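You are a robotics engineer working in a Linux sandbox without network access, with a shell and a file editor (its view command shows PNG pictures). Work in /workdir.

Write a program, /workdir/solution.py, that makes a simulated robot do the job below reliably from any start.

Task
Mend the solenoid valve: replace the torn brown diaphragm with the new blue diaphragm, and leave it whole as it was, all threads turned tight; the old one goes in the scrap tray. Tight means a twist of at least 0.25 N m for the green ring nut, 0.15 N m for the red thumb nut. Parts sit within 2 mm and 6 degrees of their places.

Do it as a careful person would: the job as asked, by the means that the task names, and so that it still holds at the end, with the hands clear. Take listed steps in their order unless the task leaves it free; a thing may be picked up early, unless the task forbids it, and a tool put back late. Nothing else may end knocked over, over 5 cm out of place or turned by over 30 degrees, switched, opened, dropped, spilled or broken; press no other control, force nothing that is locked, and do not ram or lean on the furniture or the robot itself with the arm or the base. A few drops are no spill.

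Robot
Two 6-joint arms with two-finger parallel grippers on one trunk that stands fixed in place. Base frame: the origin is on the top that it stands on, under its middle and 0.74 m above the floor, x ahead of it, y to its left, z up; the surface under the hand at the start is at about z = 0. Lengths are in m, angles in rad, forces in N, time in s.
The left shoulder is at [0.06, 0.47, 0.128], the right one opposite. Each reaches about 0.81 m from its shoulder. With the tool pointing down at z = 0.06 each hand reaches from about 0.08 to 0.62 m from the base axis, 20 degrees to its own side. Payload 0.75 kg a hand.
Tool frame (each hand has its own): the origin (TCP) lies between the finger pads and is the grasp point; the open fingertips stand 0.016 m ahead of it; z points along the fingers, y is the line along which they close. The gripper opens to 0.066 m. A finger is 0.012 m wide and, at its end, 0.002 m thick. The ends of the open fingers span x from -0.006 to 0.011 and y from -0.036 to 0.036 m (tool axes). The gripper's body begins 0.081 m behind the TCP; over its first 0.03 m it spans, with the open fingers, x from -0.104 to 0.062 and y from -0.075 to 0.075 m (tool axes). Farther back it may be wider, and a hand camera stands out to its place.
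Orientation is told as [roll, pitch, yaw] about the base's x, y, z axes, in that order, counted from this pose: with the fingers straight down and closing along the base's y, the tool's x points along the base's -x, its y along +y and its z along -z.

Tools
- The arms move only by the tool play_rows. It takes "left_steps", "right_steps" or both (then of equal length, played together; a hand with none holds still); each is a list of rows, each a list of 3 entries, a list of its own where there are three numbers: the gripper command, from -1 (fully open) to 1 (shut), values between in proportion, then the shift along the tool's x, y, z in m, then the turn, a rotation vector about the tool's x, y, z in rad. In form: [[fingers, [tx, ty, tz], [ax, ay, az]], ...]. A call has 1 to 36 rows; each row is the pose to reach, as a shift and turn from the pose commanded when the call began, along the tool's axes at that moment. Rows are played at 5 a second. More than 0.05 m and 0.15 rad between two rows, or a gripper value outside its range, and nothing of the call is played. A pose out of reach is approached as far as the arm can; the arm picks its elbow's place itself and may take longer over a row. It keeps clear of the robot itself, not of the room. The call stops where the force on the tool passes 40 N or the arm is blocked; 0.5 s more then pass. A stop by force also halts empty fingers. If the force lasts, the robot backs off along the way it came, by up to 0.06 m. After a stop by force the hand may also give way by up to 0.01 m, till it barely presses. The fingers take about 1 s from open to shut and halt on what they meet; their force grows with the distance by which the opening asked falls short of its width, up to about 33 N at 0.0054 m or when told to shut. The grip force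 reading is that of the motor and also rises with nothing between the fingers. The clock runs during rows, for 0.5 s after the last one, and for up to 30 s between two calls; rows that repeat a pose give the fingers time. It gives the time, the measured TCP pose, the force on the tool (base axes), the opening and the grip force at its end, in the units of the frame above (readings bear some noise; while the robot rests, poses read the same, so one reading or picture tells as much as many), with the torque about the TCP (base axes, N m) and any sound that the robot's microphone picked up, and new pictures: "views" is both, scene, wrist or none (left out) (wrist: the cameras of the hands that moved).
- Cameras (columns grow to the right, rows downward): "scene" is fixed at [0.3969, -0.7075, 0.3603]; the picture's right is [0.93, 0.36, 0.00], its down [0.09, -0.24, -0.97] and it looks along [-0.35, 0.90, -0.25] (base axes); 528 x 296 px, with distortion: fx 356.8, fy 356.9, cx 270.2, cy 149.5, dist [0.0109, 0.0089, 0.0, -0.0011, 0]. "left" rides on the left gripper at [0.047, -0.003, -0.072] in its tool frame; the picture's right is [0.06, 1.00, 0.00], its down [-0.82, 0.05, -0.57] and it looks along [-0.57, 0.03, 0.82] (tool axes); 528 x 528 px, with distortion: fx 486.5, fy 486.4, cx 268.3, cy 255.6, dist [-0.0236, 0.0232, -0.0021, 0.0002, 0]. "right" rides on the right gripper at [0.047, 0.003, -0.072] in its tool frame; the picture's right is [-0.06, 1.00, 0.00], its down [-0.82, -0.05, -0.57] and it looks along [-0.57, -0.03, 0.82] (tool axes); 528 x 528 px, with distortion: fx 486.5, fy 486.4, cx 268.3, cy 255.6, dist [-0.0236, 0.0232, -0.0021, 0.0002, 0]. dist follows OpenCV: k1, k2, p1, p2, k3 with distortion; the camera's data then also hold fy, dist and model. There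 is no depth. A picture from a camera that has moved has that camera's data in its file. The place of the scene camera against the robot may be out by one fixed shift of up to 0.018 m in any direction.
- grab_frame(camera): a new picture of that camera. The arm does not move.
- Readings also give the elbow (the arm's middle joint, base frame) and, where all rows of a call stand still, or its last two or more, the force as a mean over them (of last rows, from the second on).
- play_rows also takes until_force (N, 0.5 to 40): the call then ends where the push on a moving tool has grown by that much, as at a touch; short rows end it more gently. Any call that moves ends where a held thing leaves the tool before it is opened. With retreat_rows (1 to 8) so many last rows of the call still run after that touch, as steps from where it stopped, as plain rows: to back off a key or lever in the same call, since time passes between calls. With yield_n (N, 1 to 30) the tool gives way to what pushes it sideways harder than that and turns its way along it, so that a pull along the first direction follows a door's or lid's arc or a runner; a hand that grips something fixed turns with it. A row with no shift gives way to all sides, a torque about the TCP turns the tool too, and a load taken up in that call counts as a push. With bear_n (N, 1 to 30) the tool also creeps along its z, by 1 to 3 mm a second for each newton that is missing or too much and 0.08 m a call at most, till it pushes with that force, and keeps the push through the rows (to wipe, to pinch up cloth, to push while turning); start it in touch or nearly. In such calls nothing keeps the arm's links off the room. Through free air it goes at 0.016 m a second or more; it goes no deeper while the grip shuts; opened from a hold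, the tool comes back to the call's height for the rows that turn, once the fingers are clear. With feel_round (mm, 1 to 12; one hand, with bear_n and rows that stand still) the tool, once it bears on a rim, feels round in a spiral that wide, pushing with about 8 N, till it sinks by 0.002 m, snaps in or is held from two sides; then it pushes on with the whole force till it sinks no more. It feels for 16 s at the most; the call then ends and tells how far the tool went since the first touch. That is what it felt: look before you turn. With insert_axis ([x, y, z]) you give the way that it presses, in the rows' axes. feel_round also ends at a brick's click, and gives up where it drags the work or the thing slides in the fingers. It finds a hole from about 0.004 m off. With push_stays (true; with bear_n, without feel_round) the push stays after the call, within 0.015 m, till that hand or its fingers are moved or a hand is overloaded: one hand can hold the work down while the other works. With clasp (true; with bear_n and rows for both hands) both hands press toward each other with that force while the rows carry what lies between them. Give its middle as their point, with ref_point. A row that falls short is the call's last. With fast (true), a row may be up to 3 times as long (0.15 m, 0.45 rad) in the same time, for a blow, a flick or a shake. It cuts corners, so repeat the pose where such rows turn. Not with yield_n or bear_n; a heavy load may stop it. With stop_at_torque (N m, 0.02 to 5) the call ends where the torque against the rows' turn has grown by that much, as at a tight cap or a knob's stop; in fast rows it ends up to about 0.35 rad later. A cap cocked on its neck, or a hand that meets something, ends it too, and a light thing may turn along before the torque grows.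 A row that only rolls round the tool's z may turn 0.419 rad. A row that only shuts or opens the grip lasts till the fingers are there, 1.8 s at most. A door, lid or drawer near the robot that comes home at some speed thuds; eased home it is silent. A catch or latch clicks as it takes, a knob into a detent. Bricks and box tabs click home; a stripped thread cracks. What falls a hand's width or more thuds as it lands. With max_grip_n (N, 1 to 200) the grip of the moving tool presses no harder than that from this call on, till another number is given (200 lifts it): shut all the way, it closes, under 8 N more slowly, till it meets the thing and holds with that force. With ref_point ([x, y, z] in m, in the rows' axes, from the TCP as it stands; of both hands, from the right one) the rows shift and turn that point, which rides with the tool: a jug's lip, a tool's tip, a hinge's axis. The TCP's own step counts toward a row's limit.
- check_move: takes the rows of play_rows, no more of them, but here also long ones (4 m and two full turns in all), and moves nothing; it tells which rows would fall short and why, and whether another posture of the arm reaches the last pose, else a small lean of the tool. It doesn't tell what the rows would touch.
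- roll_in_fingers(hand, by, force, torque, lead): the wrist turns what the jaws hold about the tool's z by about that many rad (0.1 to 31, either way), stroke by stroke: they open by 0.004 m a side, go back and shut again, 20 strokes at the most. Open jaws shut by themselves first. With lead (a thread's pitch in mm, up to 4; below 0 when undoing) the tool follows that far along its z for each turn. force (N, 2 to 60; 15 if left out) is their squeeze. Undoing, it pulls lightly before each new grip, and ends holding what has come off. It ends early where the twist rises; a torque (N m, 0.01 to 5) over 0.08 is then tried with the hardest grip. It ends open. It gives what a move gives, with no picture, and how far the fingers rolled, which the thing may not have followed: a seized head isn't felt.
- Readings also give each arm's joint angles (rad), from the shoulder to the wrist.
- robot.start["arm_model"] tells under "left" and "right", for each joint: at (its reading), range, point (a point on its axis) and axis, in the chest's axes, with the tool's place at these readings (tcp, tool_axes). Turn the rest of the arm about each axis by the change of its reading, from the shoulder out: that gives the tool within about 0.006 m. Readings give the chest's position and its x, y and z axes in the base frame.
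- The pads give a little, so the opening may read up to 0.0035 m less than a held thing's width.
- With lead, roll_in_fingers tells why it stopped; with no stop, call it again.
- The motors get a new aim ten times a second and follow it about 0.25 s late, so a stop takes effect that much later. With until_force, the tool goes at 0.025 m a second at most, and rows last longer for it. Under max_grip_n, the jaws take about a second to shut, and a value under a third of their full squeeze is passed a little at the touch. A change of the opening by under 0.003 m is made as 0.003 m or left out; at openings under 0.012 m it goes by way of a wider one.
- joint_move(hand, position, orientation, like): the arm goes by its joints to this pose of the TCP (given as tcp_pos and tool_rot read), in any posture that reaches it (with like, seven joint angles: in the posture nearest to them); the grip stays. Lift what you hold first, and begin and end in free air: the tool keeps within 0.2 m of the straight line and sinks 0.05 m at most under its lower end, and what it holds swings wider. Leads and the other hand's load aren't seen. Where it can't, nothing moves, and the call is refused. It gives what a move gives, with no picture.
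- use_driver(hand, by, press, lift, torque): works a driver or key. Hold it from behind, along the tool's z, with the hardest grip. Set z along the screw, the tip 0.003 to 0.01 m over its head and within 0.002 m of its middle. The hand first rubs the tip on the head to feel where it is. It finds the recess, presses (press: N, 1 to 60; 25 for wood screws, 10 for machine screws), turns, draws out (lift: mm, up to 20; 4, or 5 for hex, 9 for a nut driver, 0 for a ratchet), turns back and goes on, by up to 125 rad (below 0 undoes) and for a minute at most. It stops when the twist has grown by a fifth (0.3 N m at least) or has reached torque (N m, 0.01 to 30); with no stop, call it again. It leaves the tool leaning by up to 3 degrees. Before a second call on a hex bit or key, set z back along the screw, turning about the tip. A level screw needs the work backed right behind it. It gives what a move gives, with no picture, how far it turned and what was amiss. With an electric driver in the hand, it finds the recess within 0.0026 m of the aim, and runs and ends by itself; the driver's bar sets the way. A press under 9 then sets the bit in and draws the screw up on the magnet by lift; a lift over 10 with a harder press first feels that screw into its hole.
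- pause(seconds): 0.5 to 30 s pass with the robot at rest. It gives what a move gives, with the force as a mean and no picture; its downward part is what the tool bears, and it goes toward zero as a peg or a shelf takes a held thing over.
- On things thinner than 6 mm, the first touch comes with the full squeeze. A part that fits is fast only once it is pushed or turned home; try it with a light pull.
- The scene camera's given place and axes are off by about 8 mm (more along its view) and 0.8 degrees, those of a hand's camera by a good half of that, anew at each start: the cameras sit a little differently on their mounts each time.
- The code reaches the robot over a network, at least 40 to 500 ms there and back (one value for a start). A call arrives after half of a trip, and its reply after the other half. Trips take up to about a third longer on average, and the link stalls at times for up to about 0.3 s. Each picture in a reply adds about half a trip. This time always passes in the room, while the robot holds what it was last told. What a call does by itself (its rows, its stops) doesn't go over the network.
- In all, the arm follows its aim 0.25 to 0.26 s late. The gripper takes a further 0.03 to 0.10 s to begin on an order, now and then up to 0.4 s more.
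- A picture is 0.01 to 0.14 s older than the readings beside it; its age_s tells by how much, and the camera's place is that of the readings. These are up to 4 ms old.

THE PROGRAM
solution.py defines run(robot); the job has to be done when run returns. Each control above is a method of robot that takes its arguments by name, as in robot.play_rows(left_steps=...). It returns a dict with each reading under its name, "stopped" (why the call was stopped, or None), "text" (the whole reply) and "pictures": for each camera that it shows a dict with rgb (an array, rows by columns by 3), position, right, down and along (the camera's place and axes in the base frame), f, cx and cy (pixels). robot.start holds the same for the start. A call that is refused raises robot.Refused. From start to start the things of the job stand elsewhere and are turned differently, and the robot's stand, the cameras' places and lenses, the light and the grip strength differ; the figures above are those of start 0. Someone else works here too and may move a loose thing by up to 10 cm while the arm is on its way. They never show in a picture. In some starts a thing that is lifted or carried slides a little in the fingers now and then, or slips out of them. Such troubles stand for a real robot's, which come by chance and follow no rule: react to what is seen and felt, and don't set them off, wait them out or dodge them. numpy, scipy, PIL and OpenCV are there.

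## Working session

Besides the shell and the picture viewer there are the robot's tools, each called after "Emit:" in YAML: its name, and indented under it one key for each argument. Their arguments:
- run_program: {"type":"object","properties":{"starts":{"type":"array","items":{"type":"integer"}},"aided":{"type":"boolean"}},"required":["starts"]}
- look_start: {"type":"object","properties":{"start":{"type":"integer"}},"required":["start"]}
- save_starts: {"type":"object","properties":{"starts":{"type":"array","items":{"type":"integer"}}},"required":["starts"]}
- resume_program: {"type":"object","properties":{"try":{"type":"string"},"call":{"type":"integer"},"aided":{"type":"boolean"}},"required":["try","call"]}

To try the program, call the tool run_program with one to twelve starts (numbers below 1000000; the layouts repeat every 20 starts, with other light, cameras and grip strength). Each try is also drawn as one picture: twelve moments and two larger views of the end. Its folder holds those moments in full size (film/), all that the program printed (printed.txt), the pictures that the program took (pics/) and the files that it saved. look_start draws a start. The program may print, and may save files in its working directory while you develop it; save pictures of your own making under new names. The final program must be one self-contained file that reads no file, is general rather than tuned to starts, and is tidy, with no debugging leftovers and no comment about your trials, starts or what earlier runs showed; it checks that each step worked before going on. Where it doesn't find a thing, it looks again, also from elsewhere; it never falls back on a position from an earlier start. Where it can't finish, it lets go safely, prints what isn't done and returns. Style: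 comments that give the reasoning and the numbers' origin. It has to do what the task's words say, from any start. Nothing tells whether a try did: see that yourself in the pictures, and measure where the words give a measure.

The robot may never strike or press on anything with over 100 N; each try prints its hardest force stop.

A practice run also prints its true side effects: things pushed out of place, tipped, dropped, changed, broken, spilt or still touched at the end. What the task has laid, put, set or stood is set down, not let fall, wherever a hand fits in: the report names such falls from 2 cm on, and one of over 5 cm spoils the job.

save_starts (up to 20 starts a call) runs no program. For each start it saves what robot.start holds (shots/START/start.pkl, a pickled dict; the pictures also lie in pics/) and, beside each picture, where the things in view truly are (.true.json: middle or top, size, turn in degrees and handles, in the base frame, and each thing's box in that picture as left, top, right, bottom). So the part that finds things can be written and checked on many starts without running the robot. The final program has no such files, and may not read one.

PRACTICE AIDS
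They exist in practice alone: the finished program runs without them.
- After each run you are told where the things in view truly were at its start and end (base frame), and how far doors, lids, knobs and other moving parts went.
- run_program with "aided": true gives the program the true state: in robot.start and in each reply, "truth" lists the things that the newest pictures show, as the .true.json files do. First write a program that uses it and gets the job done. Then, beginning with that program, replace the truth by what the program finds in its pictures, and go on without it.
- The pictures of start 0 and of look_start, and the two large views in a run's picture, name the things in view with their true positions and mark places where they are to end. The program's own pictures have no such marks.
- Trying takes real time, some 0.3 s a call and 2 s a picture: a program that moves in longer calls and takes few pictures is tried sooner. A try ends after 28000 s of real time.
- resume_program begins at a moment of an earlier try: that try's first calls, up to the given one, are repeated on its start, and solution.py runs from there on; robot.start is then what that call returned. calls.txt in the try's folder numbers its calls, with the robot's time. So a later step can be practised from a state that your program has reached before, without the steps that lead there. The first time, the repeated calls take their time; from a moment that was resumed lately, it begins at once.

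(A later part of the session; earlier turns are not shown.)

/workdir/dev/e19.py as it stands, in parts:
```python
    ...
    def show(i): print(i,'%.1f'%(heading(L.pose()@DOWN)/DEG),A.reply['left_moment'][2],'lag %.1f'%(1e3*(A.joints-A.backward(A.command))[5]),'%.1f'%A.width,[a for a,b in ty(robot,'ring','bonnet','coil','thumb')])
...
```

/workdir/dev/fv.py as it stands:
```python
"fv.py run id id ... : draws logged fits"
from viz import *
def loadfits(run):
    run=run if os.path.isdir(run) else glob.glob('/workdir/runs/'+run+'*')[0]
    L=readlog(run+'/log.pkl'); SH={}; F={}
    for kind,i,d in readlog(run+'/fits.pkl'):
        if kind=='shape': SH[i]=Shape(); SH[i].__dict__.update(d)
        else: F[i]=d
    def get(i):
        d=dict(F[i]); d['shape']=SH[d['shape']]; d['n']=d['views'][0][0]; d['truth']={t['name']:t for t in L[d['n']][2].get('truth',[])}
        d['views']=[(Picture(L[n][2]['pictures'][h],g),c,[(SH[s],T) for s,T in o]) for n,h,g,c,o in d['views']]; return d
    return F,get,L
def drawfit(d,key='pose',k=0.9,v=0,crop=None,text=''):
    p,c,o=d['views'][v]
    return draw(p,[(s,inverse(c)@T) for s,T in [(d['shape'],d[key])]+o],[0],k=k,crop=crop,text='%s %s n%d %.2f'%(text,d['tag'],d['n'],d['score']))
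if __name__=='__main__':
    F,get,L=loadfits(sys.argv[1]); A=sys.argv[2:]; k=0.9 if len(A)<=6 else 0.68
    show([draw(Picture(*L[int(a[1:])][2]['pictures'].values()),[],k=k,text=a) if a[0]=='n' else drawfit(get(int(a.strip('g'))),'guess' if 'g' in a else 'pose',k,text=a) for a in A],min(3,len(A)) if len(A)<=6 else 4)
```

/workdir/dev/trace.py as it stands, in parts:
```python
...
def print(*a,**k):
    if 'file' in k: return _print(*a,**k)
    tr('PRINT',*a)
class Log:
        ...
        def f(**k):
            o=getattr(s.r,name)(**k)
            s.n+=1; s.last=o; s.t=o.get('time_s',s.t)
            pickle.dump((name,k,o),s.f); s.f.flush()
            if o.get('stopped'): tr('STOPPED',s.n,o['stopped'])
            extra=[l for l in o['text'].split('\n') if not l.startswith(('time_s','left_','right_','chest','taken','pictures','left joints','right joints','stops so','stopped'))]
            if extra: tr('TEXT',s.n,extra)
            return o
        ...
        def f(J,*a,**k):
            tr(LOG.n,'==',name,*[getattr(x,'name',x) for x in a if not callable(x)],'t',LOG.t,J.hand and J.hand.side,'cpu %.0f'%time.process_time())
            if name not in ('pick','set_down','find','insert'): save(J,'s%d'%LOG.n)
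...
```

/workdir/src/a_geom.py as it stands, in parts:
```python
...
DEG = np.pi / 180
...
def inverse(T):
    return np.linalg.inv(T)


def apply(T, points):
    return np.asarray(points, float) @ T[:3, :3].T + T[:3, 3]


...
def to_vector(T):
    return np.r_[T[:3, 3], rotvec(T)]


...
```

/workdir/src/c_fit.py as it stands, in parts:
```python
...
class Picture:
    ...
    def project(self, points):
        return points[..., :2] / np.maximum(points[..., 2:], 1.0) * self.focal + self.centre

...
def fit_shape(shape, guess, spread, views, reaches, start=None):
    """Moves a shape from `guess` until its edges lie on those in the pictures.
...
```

View /workdir/tmp/a.png

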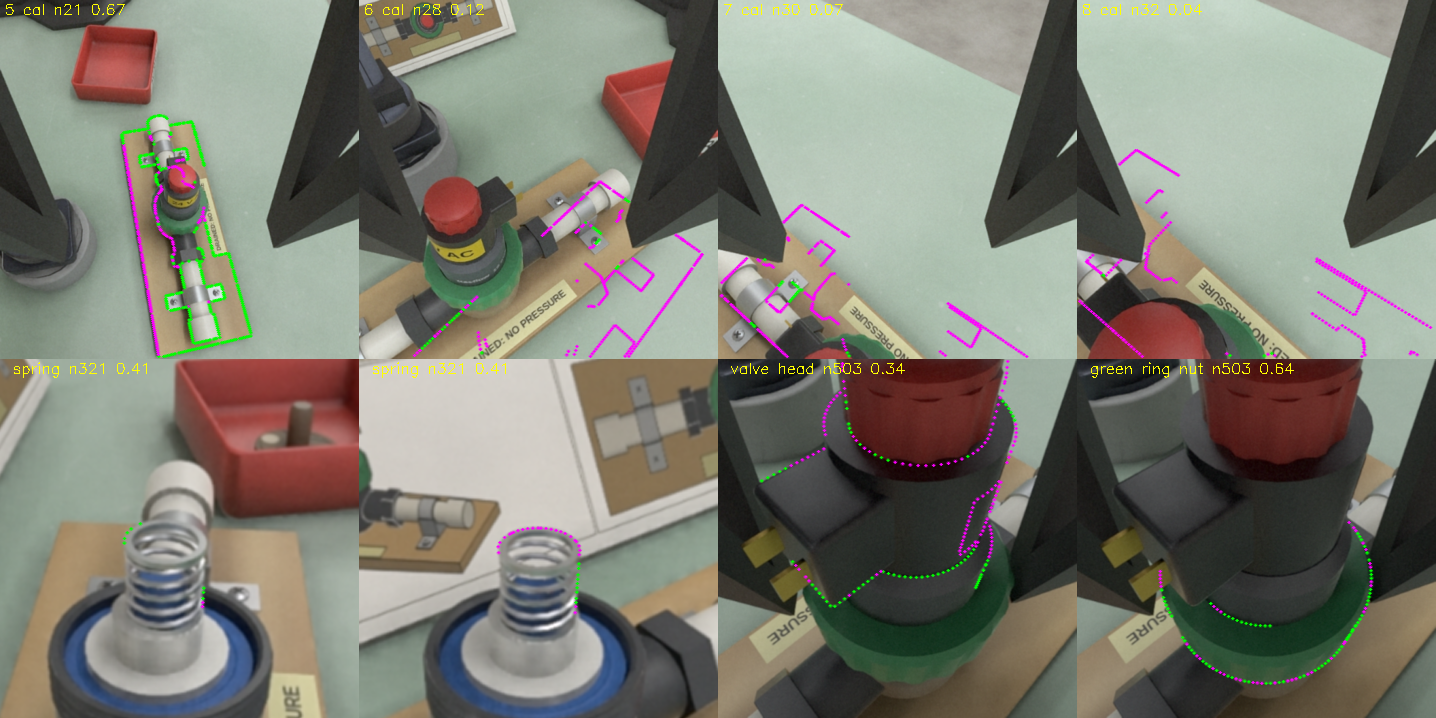

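```bash
cd /workdir/dev; python3 - <<'E'
from fv import *
np.set_printoptions(precision=2,suppress=True,linewidth=200)
F,get,L=loadfits('037_start0'); ims=[]
for i in (1,2,3,4,5):
    d=get(i); f=fit_shape(d['shape'],d['pose'],[20,20,20,.1,.1,.1],d['views'],(6,6,4,4)); print(i,f.score,to_vector(inverse(d['pose'])@f.pose)/[1,1,1,DEG,DEG,DEG])
    d['pose']=f.pose
    if i in(2,5):
        p,c,o=d['views'][0]; u=528-p.project(apply(inverse(c)@f.pose,(0,0,20))); ims.append(drawfit(d,k=2.4,crop=(int(u[0])-130,150,260,378)))
show(ims,2)
E
grep "^25 .*cal" ../runs/037*/trace.txt | cut -c12-125
```

```text
1 0.7451456310679612 [ 1.53  0.82  1.94  0.41 -0.4  -0.18]
2 0.7551440329218106 [ 0.7   0.91  2.97  0.97 -1.35  0.2 ]
3 0.8192771084337349 [-2.01  1.07 -5.   -0.44  0.93 -0.08]
4 0.6847058823529412 [-1.37  0.27  1.66  0.4   0.46 -0.11]
5 0.6678200692041523 [ 0.03 -0.05 -0.15 -0.12 -0.06  0.01]
_start0/trace.txt:25   cal left #1 0.78/380 [7.3 2.7 6.8] [ 2.3 -3.1  0.5] valve [157.1 -13.4]
_start0/trace.txt:25   cal left #2 0.71/494 [ -7.9  -0.9 -11.9] [ 0.2  0.5 -0.2] valve [195.3   2.7]
_start0/trace.txt:25   cal left #3 0.83/156 [ 1.4 -6.3 -4.1] [-0.9  0.4 -0.5] valve [192.4  11.1]
_start0/trace.txt:25   cal right #4 0.67/419 [-12.2  54.9   9.1] [ 1.   1.8 -6. ] valve [192.4  11.1]
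_start0/trace.txt:25   cal right #5 0.67/577 [-3.8 50.1 -1.9] [ 0.6 -0.1 -5.9] valve [192.4  11.1]
_start2/trace.txt:25   cal left #1 0.87/353 [0.1 0.1 0.1] [-2.1 -0.9 -0. ] valve [198.   52.8]
_start2/trace.txt:25   cal left #2 0.94/398 [0.  2.2 1.8] [ 0.  -0.1 -0.1] valve [198.8  51.1]
_start2/trace.txt:25   cal right #3 0.91/286 [ 13.6   8.2 -10.8] [ 1.7 -2.   1. ] valve [200.4  51.4]
_start2/trace.txt:25   cal right #4 0.93/356 [-1.1  2.5 -0.7] [-0.   0.1  0.2] valve [200.   51.5]
_start2/trace.txt:25   cal right #5 0.71/356 [-1.5  2.1  2.2] [-0.   0.2 -0.4] valve [200.   51.8]
_start4/trace.txt:25   cal left #1 0.91/251 [-0.3 -0.4 -5.8] [ 1.9  1.4 -0. ] valve [287.8 147.4]
_start4/trace.txt:25   cal left #2 0.95/467 [1.9 7.6 1.3] [0.4 0.  0. ] valve [286.5 141. ]
_start4/trace.txt:25   cal right #3 0.87/330 [-15.1  25.2   7.3] [2.3 0.3 1. ] valve [293.8 148.5]
_start4/trace.txt:25   cal right #4 0.97/401 [-1.5 -0.3 -0.4] [-0.   0.   0.1] valve [295.  149.4]
_start5/trace.txt:25   cal left #1 0.93/229 [-0.3 -0.7  8.5] [-1.  -2.5 -0.2] valve [303.2 154. ]
_start5/trace.txt:25   cal left #2 0.85/235 [-0.9 -5.6  1.1] [-0.  -0.1 -0.5] valve [299.2 153. ]
_start5/trace.txt:25   cal left #3 0.96/436 [ 0.2  0.6 -0.4] [-0.1 -0.1 -0. ] valve [300.8 154.9]
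_start5/trace.txt:25   cal right #4 0.87/351 [ 4.7 -5.8 -2. ] [ 1.5 -2.   3.5] valve [306.5 159.3]
_start5/trace.txt:25   cal right #5 0.90/388 [ 8.8 -1.3 -0.9] [0.2 0.  0.2] valve [300.2 154.1]
_start6/trace.txt:25   cal left #1 0.95/371 [ 0.1 -0.  -2. ] [-1.5  0.2  0. ] valve [86.8 -2. ]
_start6/trace.txt:25   cal left #2 0.94/516 [-0.8 -3.2 -0.3] [-0.1  0.2  0. ] valve [87.  -1.9]
_start6/trace.txt:25   cal right #3 0.85/397 [-15.4 -10.2  -9.9] [ 1.4  2.  -1.7] valve [92.  -1.8]
_start6/trace.txt:25   cal right #4 0.96/425 [0.7 3.2 0.3] [ 0.1 -0.   0.2] valve [93.8 -1.3]
_start7/trace.txt:25   cal left #1 0.89/280 [-0.7 -0.1 -0.9] [-4.1 -0.9  0. ] valve [210.5 -39.3]
_start7/trace.txt:25   cal left #2 0.91/373 [ 0.8 -4.9  2.3] [-0.3 -0.1 -0.3] valve [210.4 -44. ]
_start7/trace.txt:25   cal right #3 0.81/398 [  3.6 -43.9  -1.5] [-4.   0.6 -1.5] valve [197.6 -47.9]
_start7/trace.txt:25   cal right #4 0.95/388 [ 0.9  3.2 -3.9] [-0.1 -0.   0.2] valve [196.5 -51.6]
```

View /workdir/tmp/a.png

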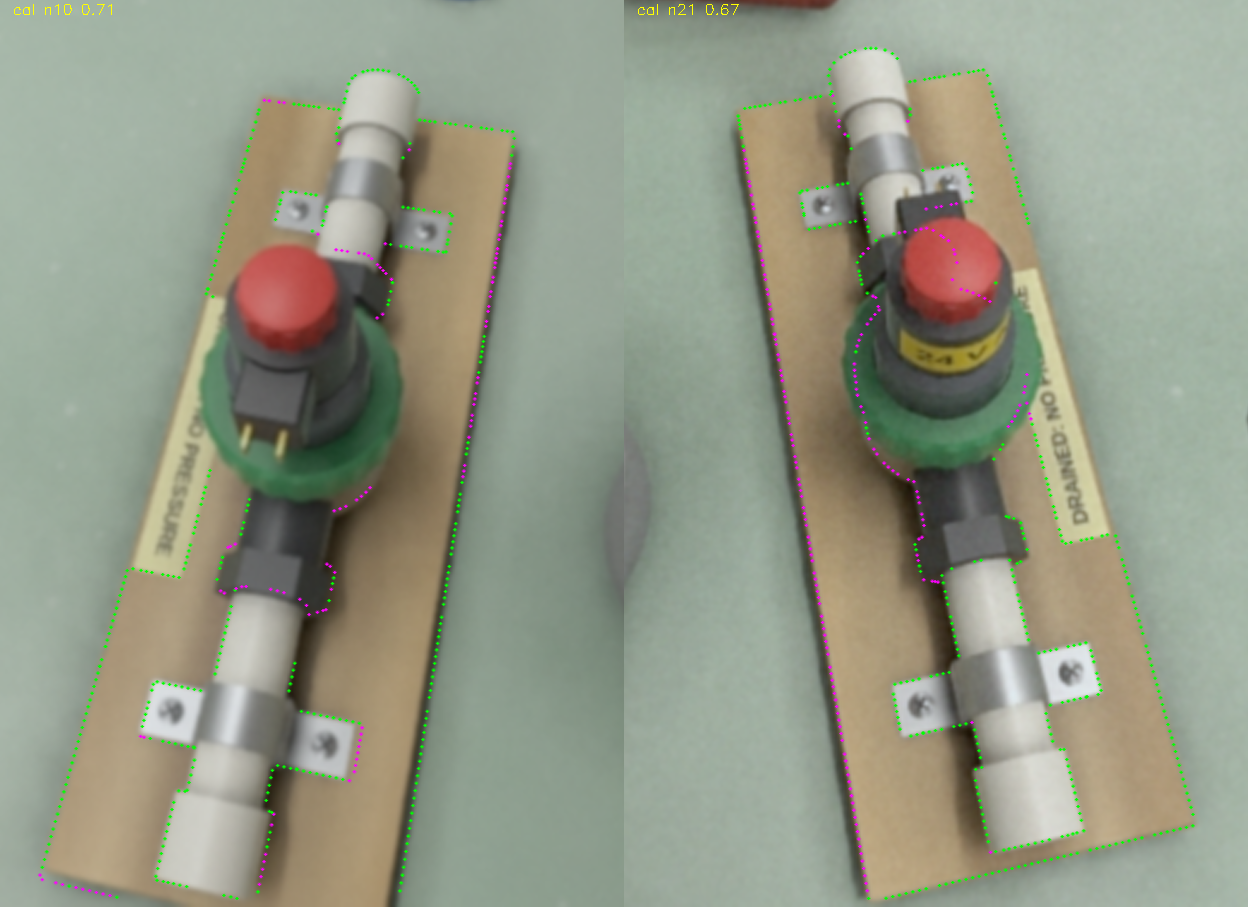

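```bash
cd /workdir && wc -l src/*.py dev/*.py && cat src/a_geom.py src/b_shape.py
```

```text
    74 src/a_geom.py
   123 src/b_shape.py
   143 src/c_fit.py
    75 src/c_search.py
   103 src/d_models.py
   116 src/e_arm.py
   143 src/f_hand.py
   122 src/g_world.py
   432 src/h_job.py
    13 dev/an1.py
    33 dev/an2.py
    26 dev/an3.py
    83 dev/base.py
    51 dev/cal1.py
    13 dev/cal2.py
    30 dev/cal3.py
    57 dev/cal4.py
    23 dev/cal5.py
    24 dev/cal6.py
    13 dev/cal7.py
    27 dev/e1.py
    12 dev/e10.py
    17 dev/e11.py
    23 dev/e12.py
    16 dev/e13.py
    13 dev/e14.py
     8 dev/e15.py
    11 dev/e16.py
    15 dev/e17.py
    15 dev/e18.py
    10 dev/e19.py
    13 dev/e2.py
    13 dev/e20.py
    26 dev/e3.py
    22 dev/e4.py
    17 dev/e5.py
    12 dev/e6.py
    15 dev/e7.py
    20 dev/e8.py
    14 dev/e9.py
     6 dev/ed.py
    18 dev/fv.py
    76 dev/log.py
     1 dev/main.py
    14 dev/mont.py
    18 dev/plot.py
    18 dev/sq.py
     6 dev/sv1.py
    15 dev/sv2.py
    28 dev/sv3.py
     4 dev/t.py
   102 dev/trace.py
    60 dev/viz.py
  2382 total
import cv2
import numpy as np
from scipy.ndimage import gaussian_filter1d, maximum_filter1d
from scipy.spatial import ConvexHull
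from scipy.spatial.transform import Rotation

# ----------------------------------------------------------------------------
# Poses. All lengths are in mm (metres appear only in calls to the robot), all
# angles in rad; a pose is a 4 x 4 matrix.
# ----------------------------------------------------------------------------

DEG = np.pi / 180
UP = np.array([0.0, 0.0, 1.0])


def pose(at=(0, 0, 0), turn=(0, 0, 0)):
    """A pose from a position and a rotation vector (or matrix)."""
    out = np.eye(4)
    out[:3, :3] = turn if np.ndim(turn) == 2 else cv2.Rodrigues(np.array(turn, float))[0]
    out[:3, 3] = at
    return out


def raised(height):
    return pose((0, 0, height))


def spun(angle):
    return pose(turn=(0, 0, angle))


def inverse(T):
    return np.linalg.inv(T)


def apply(T, points):
    return np.asarray(points, float) @ T[:3, :3].T + T[:3, 3]


def rotvec(R):
    return Rotation.from_matrix(R[:3, :3]).as_rotvec()


def to_vector(T):
    return np.r_[T[:3, 3], rotvec(T)]


def from_vector(v):
    return pose(v[:3], v[3:])


def unit(v):
    return v / (np.linalg.norm(v, axis=-1, keepdims=True) + 1e-12)


def wrap(angle):
    return (angle + np.pi) % (2 * np.pi) - np.pi


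def heading(T):
    """The direction of a pose's x axis, seen from above."""
    return np.arctan2(T[1, 0], T[0, 0])


def apart(a, b):
    """The distance between two poses, seen from above."""
    return np.linalg.norm(a[:2, 3] - b[:2, 3])


def lean(T):
    """The angle between a pose's z axis and straight up."""
    return np.arccos(np.clip(T[2, 2], -1, 1))


# ----------------------------------------------------------------------------
# Shapes: turned bodies and convex blocks, with a small ray caster. It tells
# which edges a camera can see, and which colours lie on their two sides.
# ----------------------------------------------------------------------------

# Typical RGB values in a hand camera whose colour cast has been taken out.
COLOURS = dict(table=(132, 150, 134), wood=(142, 117, 84), rim=(98, 82, 56), paper=(176, 172, 127),
               white=(185, 182, 172), steel=(125, 125, 124), black=(44, 43, 42), grey=(70, 75, 78),
               green=(42, 95, 56), red=(150, 48, 44), yellow=(175, 148, 35), blue=(42, 73, 138),
               brown=(95, 72, 52), finger=(36, 37, 35), wire=(135, 134, 134))
STUFF = {name: i for i, name in enumerate(COLOURS)}
PALETTE = np.array(list(COLOURS.values()), float)


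class Shape:
    """A rigid thing. Its edges are kept as points with tangents, `gap` mm apart."""

    def __init__(self, gap=1.2):
        self.gap = gap
        self.lathes, self.blocks = [], []
        self.points, self.tangents = np.zeros((0, 3)), np.zeros((0, 3))

    def steps(self, length):
        n = int(length / self.gap + 1.37)
        return (np.arange(n) + 0.5) / n

    def edge(self, points, tangents):
        self.points = np.vstack([self.points, points])
        self.tangents = np.vstack([self.tangents, np.broadcast_to(tangents, points.shape)])

    def line(self, a, b):
        a, b = np.array(a, float), np.array(b, float)
        self.edge(a + self.steps(np.linalg.norm(b - a))[:, None] * (b - a), unit(b - a))
        return self

    def lathe(self, stuff, profile, frame=np.eye(4), arc=np.pi, edges=True):
        """Adds a profile of (radius, height) turned about z, by `arc` to either side of x."""
        profile = np.array(profile, float)
        self.lathes.append((STUFF[stuff], np.c_[profile[:-1], profile[1:]], frame, arc, edges))
        for r, z in profile[profile[:, 0] > 0] if edges else ():
            a = (2 * self.steps(2 * arc * r) - 1) * arc
            ring = np.c_[r * np.cos(a), r * np.sin(a), np.full(len(a), z)]
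            self.edge(apply(frame, ring), np.c_[-np.sin(a), np.cos(a), 0 * a] @ frame[:3, :3].T)
        for a in (-arc, arc) if arc < np.pi else ():
            self.line(*apply(frame, [(r * np.cos(a), r * np.sin(a), z) for r, z in profile[[0, -1]]]))
        return self

    def block(self, stuff, face, other_face, edges=True):
        """Adds the convex body between two polygons whose corners match."""
        planes = np.unique(ConvexHull(np.vstack([face, other_face])).equations.round(6), axis=0)
        self.blocks.append((STUFF[stuff], planes))
        for i in range(len(face)) if edges else ():
            self.line(face[i - 1], face[i]).line(other_face[i - 1], other_face[i]).line(face[i], other_face[i])
        return self

    def box(self, stuff, xs, ys, zs, edges=True):
        corners = [(xs[0], ys[0]), (xs[1], ys[0]), (xs[1], ys[1]), (xs[0], ys[1])]
        return self.block(stuff, *[[(x, y, z) for x, y in corners] for z in zs], edges)

    def outline(self, eye):
        """All edge points, with the lines where the sight from `eye` grazes a turned face."""
        points, tangents = [self.points], [self.tangents]
        for _, cones, frame, arc, edges in self.lathes:
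            x, y, z = apply(inverse(frame), eye)
            for r0, z0, r1, z1 in cones[abs(cones[:, 3] - cones[:, 1]) > 0.9] if edges else ():
                cosine = (r0 + (r1 - r0) * (z - z0) / (z1 - z0)) / (np.hypot(x, y) + 1e-9)
                for sign in (-1, 1) if abs(cosine) < 1 else ():
                    a = wrap(np.arctan2(y, x) + sign * np.arccos(cosine))
                    if abs(a) <= arc:
                        p, q = apply(frame, [(r * np.cos(a), r * np.sin(a), h) for r, h in ((r0, z0), (r1, z1))])
                        points.append(p + self.steps(np.linalg.norm(q - p))[:, None] * (q - p))
                        tangents.append(np.broadcast_to(unit(q - p), points[-1].shape))
        return np.vstack(points), np.vstack(tangents)

    def hits(self, eye, rays):
        """For each piece: its stuff, and for each ray the multiple of it that first meets the piece."""
        for stuff, planes in self.blocks:
            slope = rays @ planes[:, :3].T + 1e-12
            t = -(planes[:, :3] @ eye + planes[:, 3]) / slope
            enter, leave = np.where(slope < 0, t, -np.inf).max(1), np.where(slope > 0, t, np.inf).min(1)
            yield stuff, np.where((enter < leave) & (enter > 0), enter, np.inf)
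        for stuff, cones, frame, arc, _ in self.lathes:
            o, d = apply(inverse(frame), eye), rays @ inverse(frame)[:3, :3].T
            flat, cross = d[:, 0] ** 2 + d[:, 1] ** 2, d[:, :2] @ o[:2]
            near = o[:2] @ o[:2] - cross ** 2 / (flat + 1e-12) < cones[:, [0, 2]].max() ** 2
            d, flat, cross = d[near], flat[near, None], cross[near, None]
            r0, z0, r1, z1 = cones.T
            level = abs(z1 - z0) < 0.05
            taper = (r1 - r0) / np.where(level, 1, z1 - z0)
            radius, growth = r0 + taper * (o[2] - z0), taper * d[:, 2:]
            a, b, c = flat - growth ** 2, cross - radius * growth, o[:2] @ o[:2] - radius ** 2
            with np.errstate(all="ignore"):
                root = np.sqrt(b * b - a * c)
                t = np.where(level, (z0 - o[2]) / d[:, 2:], np.stack([(-b - root) / a, (-b + root) / a]))
                x, y, z = (o[i] + t * d[:, i:i + 1] for i in range(3))
                r = np.hypot(x, y)
                along = np.where(level, (r - r0) / (r1 - r0), (z - z0) / (z1 - z0))
                good = (t > 0) & (along >= 0) & (along <= 1) & (x >= r * np.cos(arc))
            first = np.full(len(rays), np.inf)
            first[near] = np.where(good, t, np.inf).min((0, 2))
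            yield stuff, first


def cast(scene, rays):
    """Depth and stuff along camera rays; `scene` lists (shape, pose in the camera's frame)."""
    depth, seen = np.full(len(rays), np.inf), np.full(len(rays), STUFF["table"])
    for shape, T in scene:
        for stuff, t in shape.hits(inverse(T)[:3, 3], rays @ T[:3, :3]):
            seen[t < depth] = stuff
            depth = np.minimum(depth, t)
    return depth, seen


def joined(pieces):
    """One shape from several (shape, pose)."""
    whole = Shape()
    for shape, T in pieces:
        whole.lathes += [(stuff, cones, T @ frame, arc, edges) for stuff, cones, frame, arc, edges in shape.lathes]
        whole.blocks += [(stuff, planes @ inverse(T)) for stuff, planes in shape.blocks]
        whole.edge(apply(T, shape.points), shape.tangents @ T[:3, :3].T)
    return whole
```

```bash
cd /workdir && cat src/c_fit.py src/c_search.py
```

```text
# ----------------------------------------------------------------------------
# Fitting shapes to the edges in a picture
# ----------------------------------------------------------------------------

def tone(rgb):
    """Log brightness and two log colour ratios. Colour counts more: shadows don't change it."""
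    r, g, b = np.moveaxis(np.log(rgb + 10.0), -1, 0)
    return np.stack([(r + g + b) / 3, 1.6 * (r - g), 1.6 * ((r + g) / 2 - b)], -1)


class Picture:
    """A camera picture with the lens distortion taken out, and its colours scaled by `gains`."""

    def __init__(self, data, gains=1.0):
        self.focal = np.array([data["f"], data.get("fy", data["f"])])
        self.centre = np.array([data["cx"], data["cy"]])
        lens = np.array([[self.focal[0], 0, self.centre[0]], [0, self.focal[1], self.centre[1]], [0, 0, 1]])
        rgb = np.ascontiguousarray(np.asarray(data["rgb"]) * gains, np.float32)
        self.size = np.array(rgb.shape[1::-1])
        maps = cv2.initUndistortRectifyMap(lens, np.array(data.get("dist", np.zeros(5)), float), None, lens,
                                           rgb.shape[1::-1], cv2.CV_32FC1)
        rgb = cv2.remap(rgb, *maps, cv2.INTER_LINEAR, borderMode=cv2.BORDER_REPLICATE)
        self.rgb = cv2.GaussianBlur(rgb, (0, 0), 0.7)
        self.told_pose = pose(1000 * np.array(data["position"]), np.c_[data["right"], data["down"], data["along"]])

    def project(self, points):
        return points[..., :2] / np.maximum(points[..., 2:], 1.0) * self.focal + self.centre

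    def rays(self, pixels):
        flat = (np.asarray(pixels) - self.centre) / self.focal
        return np.concatenate([flat, np.ones_like(flat[..., :1])], -1)

    def inside(self, pixels, margin=3):
        return ((pixels > margin) & (pixels < self.size - 1 - margin)).all(-1)

    def sample(self, pixels):
        """The colours at an array (rows, columns, 2) of pixel positions."""
        return cv2.remap(self.rgb, pixels.astype(np.float32), None, cv2.INTER_LINEAR,
                         borderMode=cv2.BORDER_REPLICATE)


class Edges:
    """A shape's visible edge points, and across each of them the colour steps that may be its image."""

    def __init__(self, picture, shape, T, others, reach):
        points, tangents = shape.outline(inverse(T)[:3, 3])
        seen = apply(T, points)
        pixels = picture.project(seen)
        # One point to a cell of 3 pixels: closer ones would only repeat the same pixels.
        keep = np.flatnonzero(picture.inside(pixels) & (seen[:, 2] > 15))
        scene = [(shape, T)] + others
        keep = keep[cast(scene, picture.rays(pixels[keep]))[0] > seen[keep, 2] - 0.4]
        keep = keep[np.unique((pixels[keep] // 3) @ [1, 1000], return_index=True)[1]]
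        along = unit(picture.project(seen[keep] + 0.1 * tangents[keep] @ T[:3, :3].T) - pixels[keep])
        across = along[:, ::-1] * [1, -1]
        # An edge is of use where two stuffs meet, each at least 2.5 pixels wide.
        probes = pixels[keep] + np.array([-2.5, -0.6, 0.6, 2.5])[:, None, None] * across
        stuff = cast(scene, picture.rays(probes.reshape(-1, 2)))[1].reshape(4, -1)
        # Shiny wire and shaded white may be brighter or darker than the table; there mostly the colour counts.
        pale = (stuff == STUFF["wire"]).any(0) | (stuff == STUFF["white"]).any(0) & (stuff == STUFF["table"]).any(0)
        scale = np.where(pale[:, None], (0.4, 1.6, 1.6), 1)
        step = scale * (tone(PALETTE[stuff[2]]) - tone(PALETTE[stuff[1]]))
        use = (stuff[0] == stuff[1]) & (stuff[2] == stuff[3]) & (np.linalg.norm(step, axis=1) > 0.25)
        self.index, self.across, self.stuff = keep[use], across[use], stuff[1:3, use]
        self.pixels, self.points, self.count = pixels[self.index], points[self.index], int(use.sum())
        # How far each point's image moves across its edge, for a small motion in the shape's own frame.
        x = seen[self.index]
        pull = self.across * picture.focal / x[:, 2:]
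        pull = np.c_[pull, -(pull * x[:, :2]).sum(1) / x[:, 2]] @ T[:3, :3]
        self.jacobian = np.c_[pull, np.cross(self.points, pull)]
        self.offset = self.weight = np.zeros((0, 2 * reach + 1))
        if self.count:
            self.scan(picture, along[use], step[use], scale[use, None], reach)

    def scan(self, picture, along, step, scale, reach):
        span = np.arange(-reach - 3, reach + 4)
        line = self.pixels[:, None] + span[:, None] * self.across[:, None]
        rgb = sum(picture.sample(line + side * along[:, None]) for side in (-1.2, 0, 1.2)) / 3
        tones = scale * tone(rgb)
        profile = np.where(scale[..., :1] < 1, tones, rgb)
        slope = np.linalg.norm(profile[:, 3:-1] - profile[:, 1:-3], axis=2)
        before, here, after = slope[:, :-2], slope[:, 1:-1], slope[:, 2:]
        peak = (here > before) & (here >= after) & picture.inside(line[:, 3:-3])
        self.offset = span[3:-3] + np.where(peak, (after - before) / (2 * (2 * here - before - after) + 1e-6), 0)
        found = (tones[:, 5:-1] + tones[:, 6:] - tones[:, :-6] - tones[:, 1:-5]) / 2
        agree = (found * unit(step)[:, None]).sum(2)
        strength = np.clip(agree / (0.4 * np.linalg.norm(step, axis=1)[:, None]), 0, 1)
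        self.weight = peak * strength ** 2 * (agree / (np.linalg.norm(found, axis=2) + 1e-6)) ** 2


class Fit:
    """A fitted pose; `score` is the share of its `count` edge points that lie on a matching step."""

    def __init__(self, T, information, score, count):
        self.pose, self.information, self.score, self.count = T, information, score, count

    def good(self, score=0.5, count=25):
        return self.score >= score and self.count >= count


def fit_shape(shape, guess, spread, views, reaches, start=None):
    """Moves a shape from `guess` until its edges lie on those in the pictures.

    `spread` tells how far off the guess may be, in the shape's own frame: six standard deviations, or a
    covariance. Each view is (picture, camera pose, [(other shape, pose), ...]). There is one round for
    each of `reaches`, the pixels searched to either side of an edge. The first begins at `start`, if given.
    """
    spread = np.asarray(spread, float)
    root = np.diag(spread + 1e-7) if spread.ndim == 1 else np.linalg.cholesky(spread + 1e-12 * np.eye(6))
    random = np.random.default_rng(0)
    state = np.zeros(6) if start is None else np.linalg.solve(root, to_vector(inverse(guess) @ start))
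    for reach in reaches:
        T = guess @ from_vector(root @ state)
        found = [Edges(picture, shape, inverse(camera) @ T, [(s, inverse(camera) @ P) for s, P in others], reach)
                 for picture, camera, others in views]
        jacobian, offset, weight = (np.vstack([getattr(e, name) for e in found])
                                    for name in ("jacobian", "offset", "weight"))
        if len(weight) < 8:
            return Fit(T, np.zeros((6, 6)), 0.0, len(weight))
        J, move = jacobian @ root, np.zeros(6)
        # A wide search holds many false steps, so the pose that suits the most points is first sought by trial.
        rows = np.arange(len(J))[::len(J) // 200 + 1, None]
        for width, blur in ((1.0, reach / 5), (0.4, reach / 8), (0.15, reach / 12)) if reach > 6 else ():
            merit = gaussian_filter1d(maximum_filter1d(weight, int(blur) * 2 + 1), blur, mode="constant")
            merit = np.pad(merit, ((0, 0), (1, 1)))
            trials = move[:, None] + width * random.normal(size=(6, 1500)) * (np.arange(1500) > 0)
            places = np.clip(np.rint(J[rows[:, 0]] @ trials).astype(int) + reach + 1, 0, 2 * reach + 2)
            total = merit[rows, places].mean(0) - 0.002 * ((state[:, None] + trials) ** 2).sum(0)
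            move = trials[:, total.argmax()]
        for blur in np.geomspace(max(2.0, reach / 6), 0.8, 8):
            miss = offset - (J @ move)[:, None]
            share = weight * np.exp(-0.5 * (miss / blur) ** 2)
            share /= share.sum(1, keepdims=True) + 0.15
            # Neighbouring points err alike (blur, shading), so each counts as if it were good to 1.5 pixels.
            trust = share.sum(1) / 1.5 ** 2
            move = move + np.linalg.solve(J.T @ (J * trust[:, None]) + np.eye(6),
                                          J.T @ (share * miss).sum(1) / 1.5 ** 2 - state - move)
        state = np.linalg.solve(root, to_vector(inverse(guess) @ T @ from_vector(root @ move)))
    matched = ((weight > 0.25) & (abs(offset - (J @ move)[:, None]) < 1.6)).any(1)
    return Fit(guess @ from_vector(root @ state), jacobian.T @ (jacobian * trust[:, None]),
               float(matched.mean()), len(matched))


# ----------------------------------------------------------------------------
# Finding a thing anywhere in a picture
# ----------------------------------------------------------------------------

def likeness(tones, stuff):
    """How well tones suit a stuff, from 0 to 1. Shade changes the brightness much, and strong colours a little."""
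    ideal = tone(PALETTE[stuff])
    leeway = 0.08 + 0.3 * np.linalg.norm(ideal[..., 1:], axis=-1) * (stuff != STUFF["table"])
    off = tones - ideal
    return np.exp(-0.5 * ((off[..., 0] / 0.5) ** 2 + (off[..., 1] ** 2 + off[..., 2] ** 2) / leeway ** 2))


class Canvas:
    """Every third pixel of a view, with the depth and the stuff that the known things would show there."""

    def __init__(self, view):
        self.view = view
        picture, self.camera, others = view
        self.tones = tone(cv2.blur(picture.rgb, (3, 3))[1::3, 1::3])
        self.rays = picture.rays(np.stack(np.meshgrid(*(np.arange(1, n, 3) for n in picture.size)), -1))
        found = cast([(shape, inverse(self.camera) @ T) for shape, T in others], self.rays.reshape(-1, 3))
        self.depth, self.stuff = (values.reshape(self.rays.shape[:2]) for values in found)
        self.explained = likeness(self.tones, self.stuff)

    def ground(self, rays, height=0.0):
        """Where rays meet a level plane."""
        rays = rays @ self.camera[:3, :3].T
        return self.camera[:3, 3] + rays * (height - self.camera[2, 3]) / np.minimum(rays[..., 2:], -0.01)

    def gain(self, shape, T):
        """For each pixel that a shape would cover: how much better the picture is explained with it."""
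        T = inverse(self.camera) @ T
        points = apply(T, shape.points)
        points = points / np.maximum(points[:, 2:], 1.0)
        near = ((self.rays >= points.min(0)) & (self.rays <= points.max(0))).all(-1)
        depth, stuff = cast([(shape, T)], self.rays[near])
        return (likeness(self.tones[near], stuff) - self.explained[near])[depth < self.depth[near]]

    def patches(self, stuff):
        """The middle rays of the six largest unexplained patches of a colour."""
        mask = (likeness(self.tones, stuff) > self.explained + 0.3) & (self.stuff != STUFF["finger"])
        mask = cv2.blur(mask.astype(np.float32), (3, 3)) > 0.5
        labels = cv2.connectedComponents(mask.astype(np.uint8))[1]
        sizes = np.bincount(labels[mask])
        return [self.rays[labels == i].mean(0) for i in np.argsort(-sizes)[:6] if sizes[i] >= 10]

    def search(self, thing, floor, tilts):
        """The best fit of a thing at rest, or None. `floor(point)` is the height it would lie on, if it can."""
        guesses = []
        for ray in self.patches(thing.colour):
            level = floor(self.ground(ray, thing.heart))
            for tilt in tilts if level is not None else ():
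                for yaw in np.arange(0, 360, 15) * DEG:
                    turned = spun(yaw) @ pose(turn=(0, tilt, 0)) @ raised(-thing.heart)
                    T = pose(self.ground(ray, level - apply(turned, thing.shape.points)[:, 2].min())) @ turned
                    gain = self.gain(thing.shape, T)
                    if len(gain) >= 10 and gain.mean() > 0.15:
                        guesses.append((gain.sum() * gain.mean(), tilt, T))
        best, merit = None, 0.0
        for tilt in tilts:
            for _, _, T in sorted((guess for guess in guesses if guess[1] == tilt), key=lambda guess: -guess[0])[:3]:
                fit = fit_shape(thing.shape, T, level_spread(T, 3 + thing.radius / 15, 4, 0.03, 0.12), [self.view],
                                (30, 12, 4))
                gain = self.gain(thing.shape, fit.pose)
                if fit.good(0.5, 15) and len(gain) and gain.mean() > 0.25 and fit.score * gain.sum() > merit:
                    best, merit = fit, fit.score * gain.sum()
        return best


def level_spread(T, across, up, tilt, yaw):
    """The covariance, in a pose's own frame, of errors that are given in the base frame."""
    turn = np.kron(np.eye(2), T[:3, :3])
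    return turn.T @ np.diag(np.square([across, across, up, tilt, tilt, yaw])) @ turn
```

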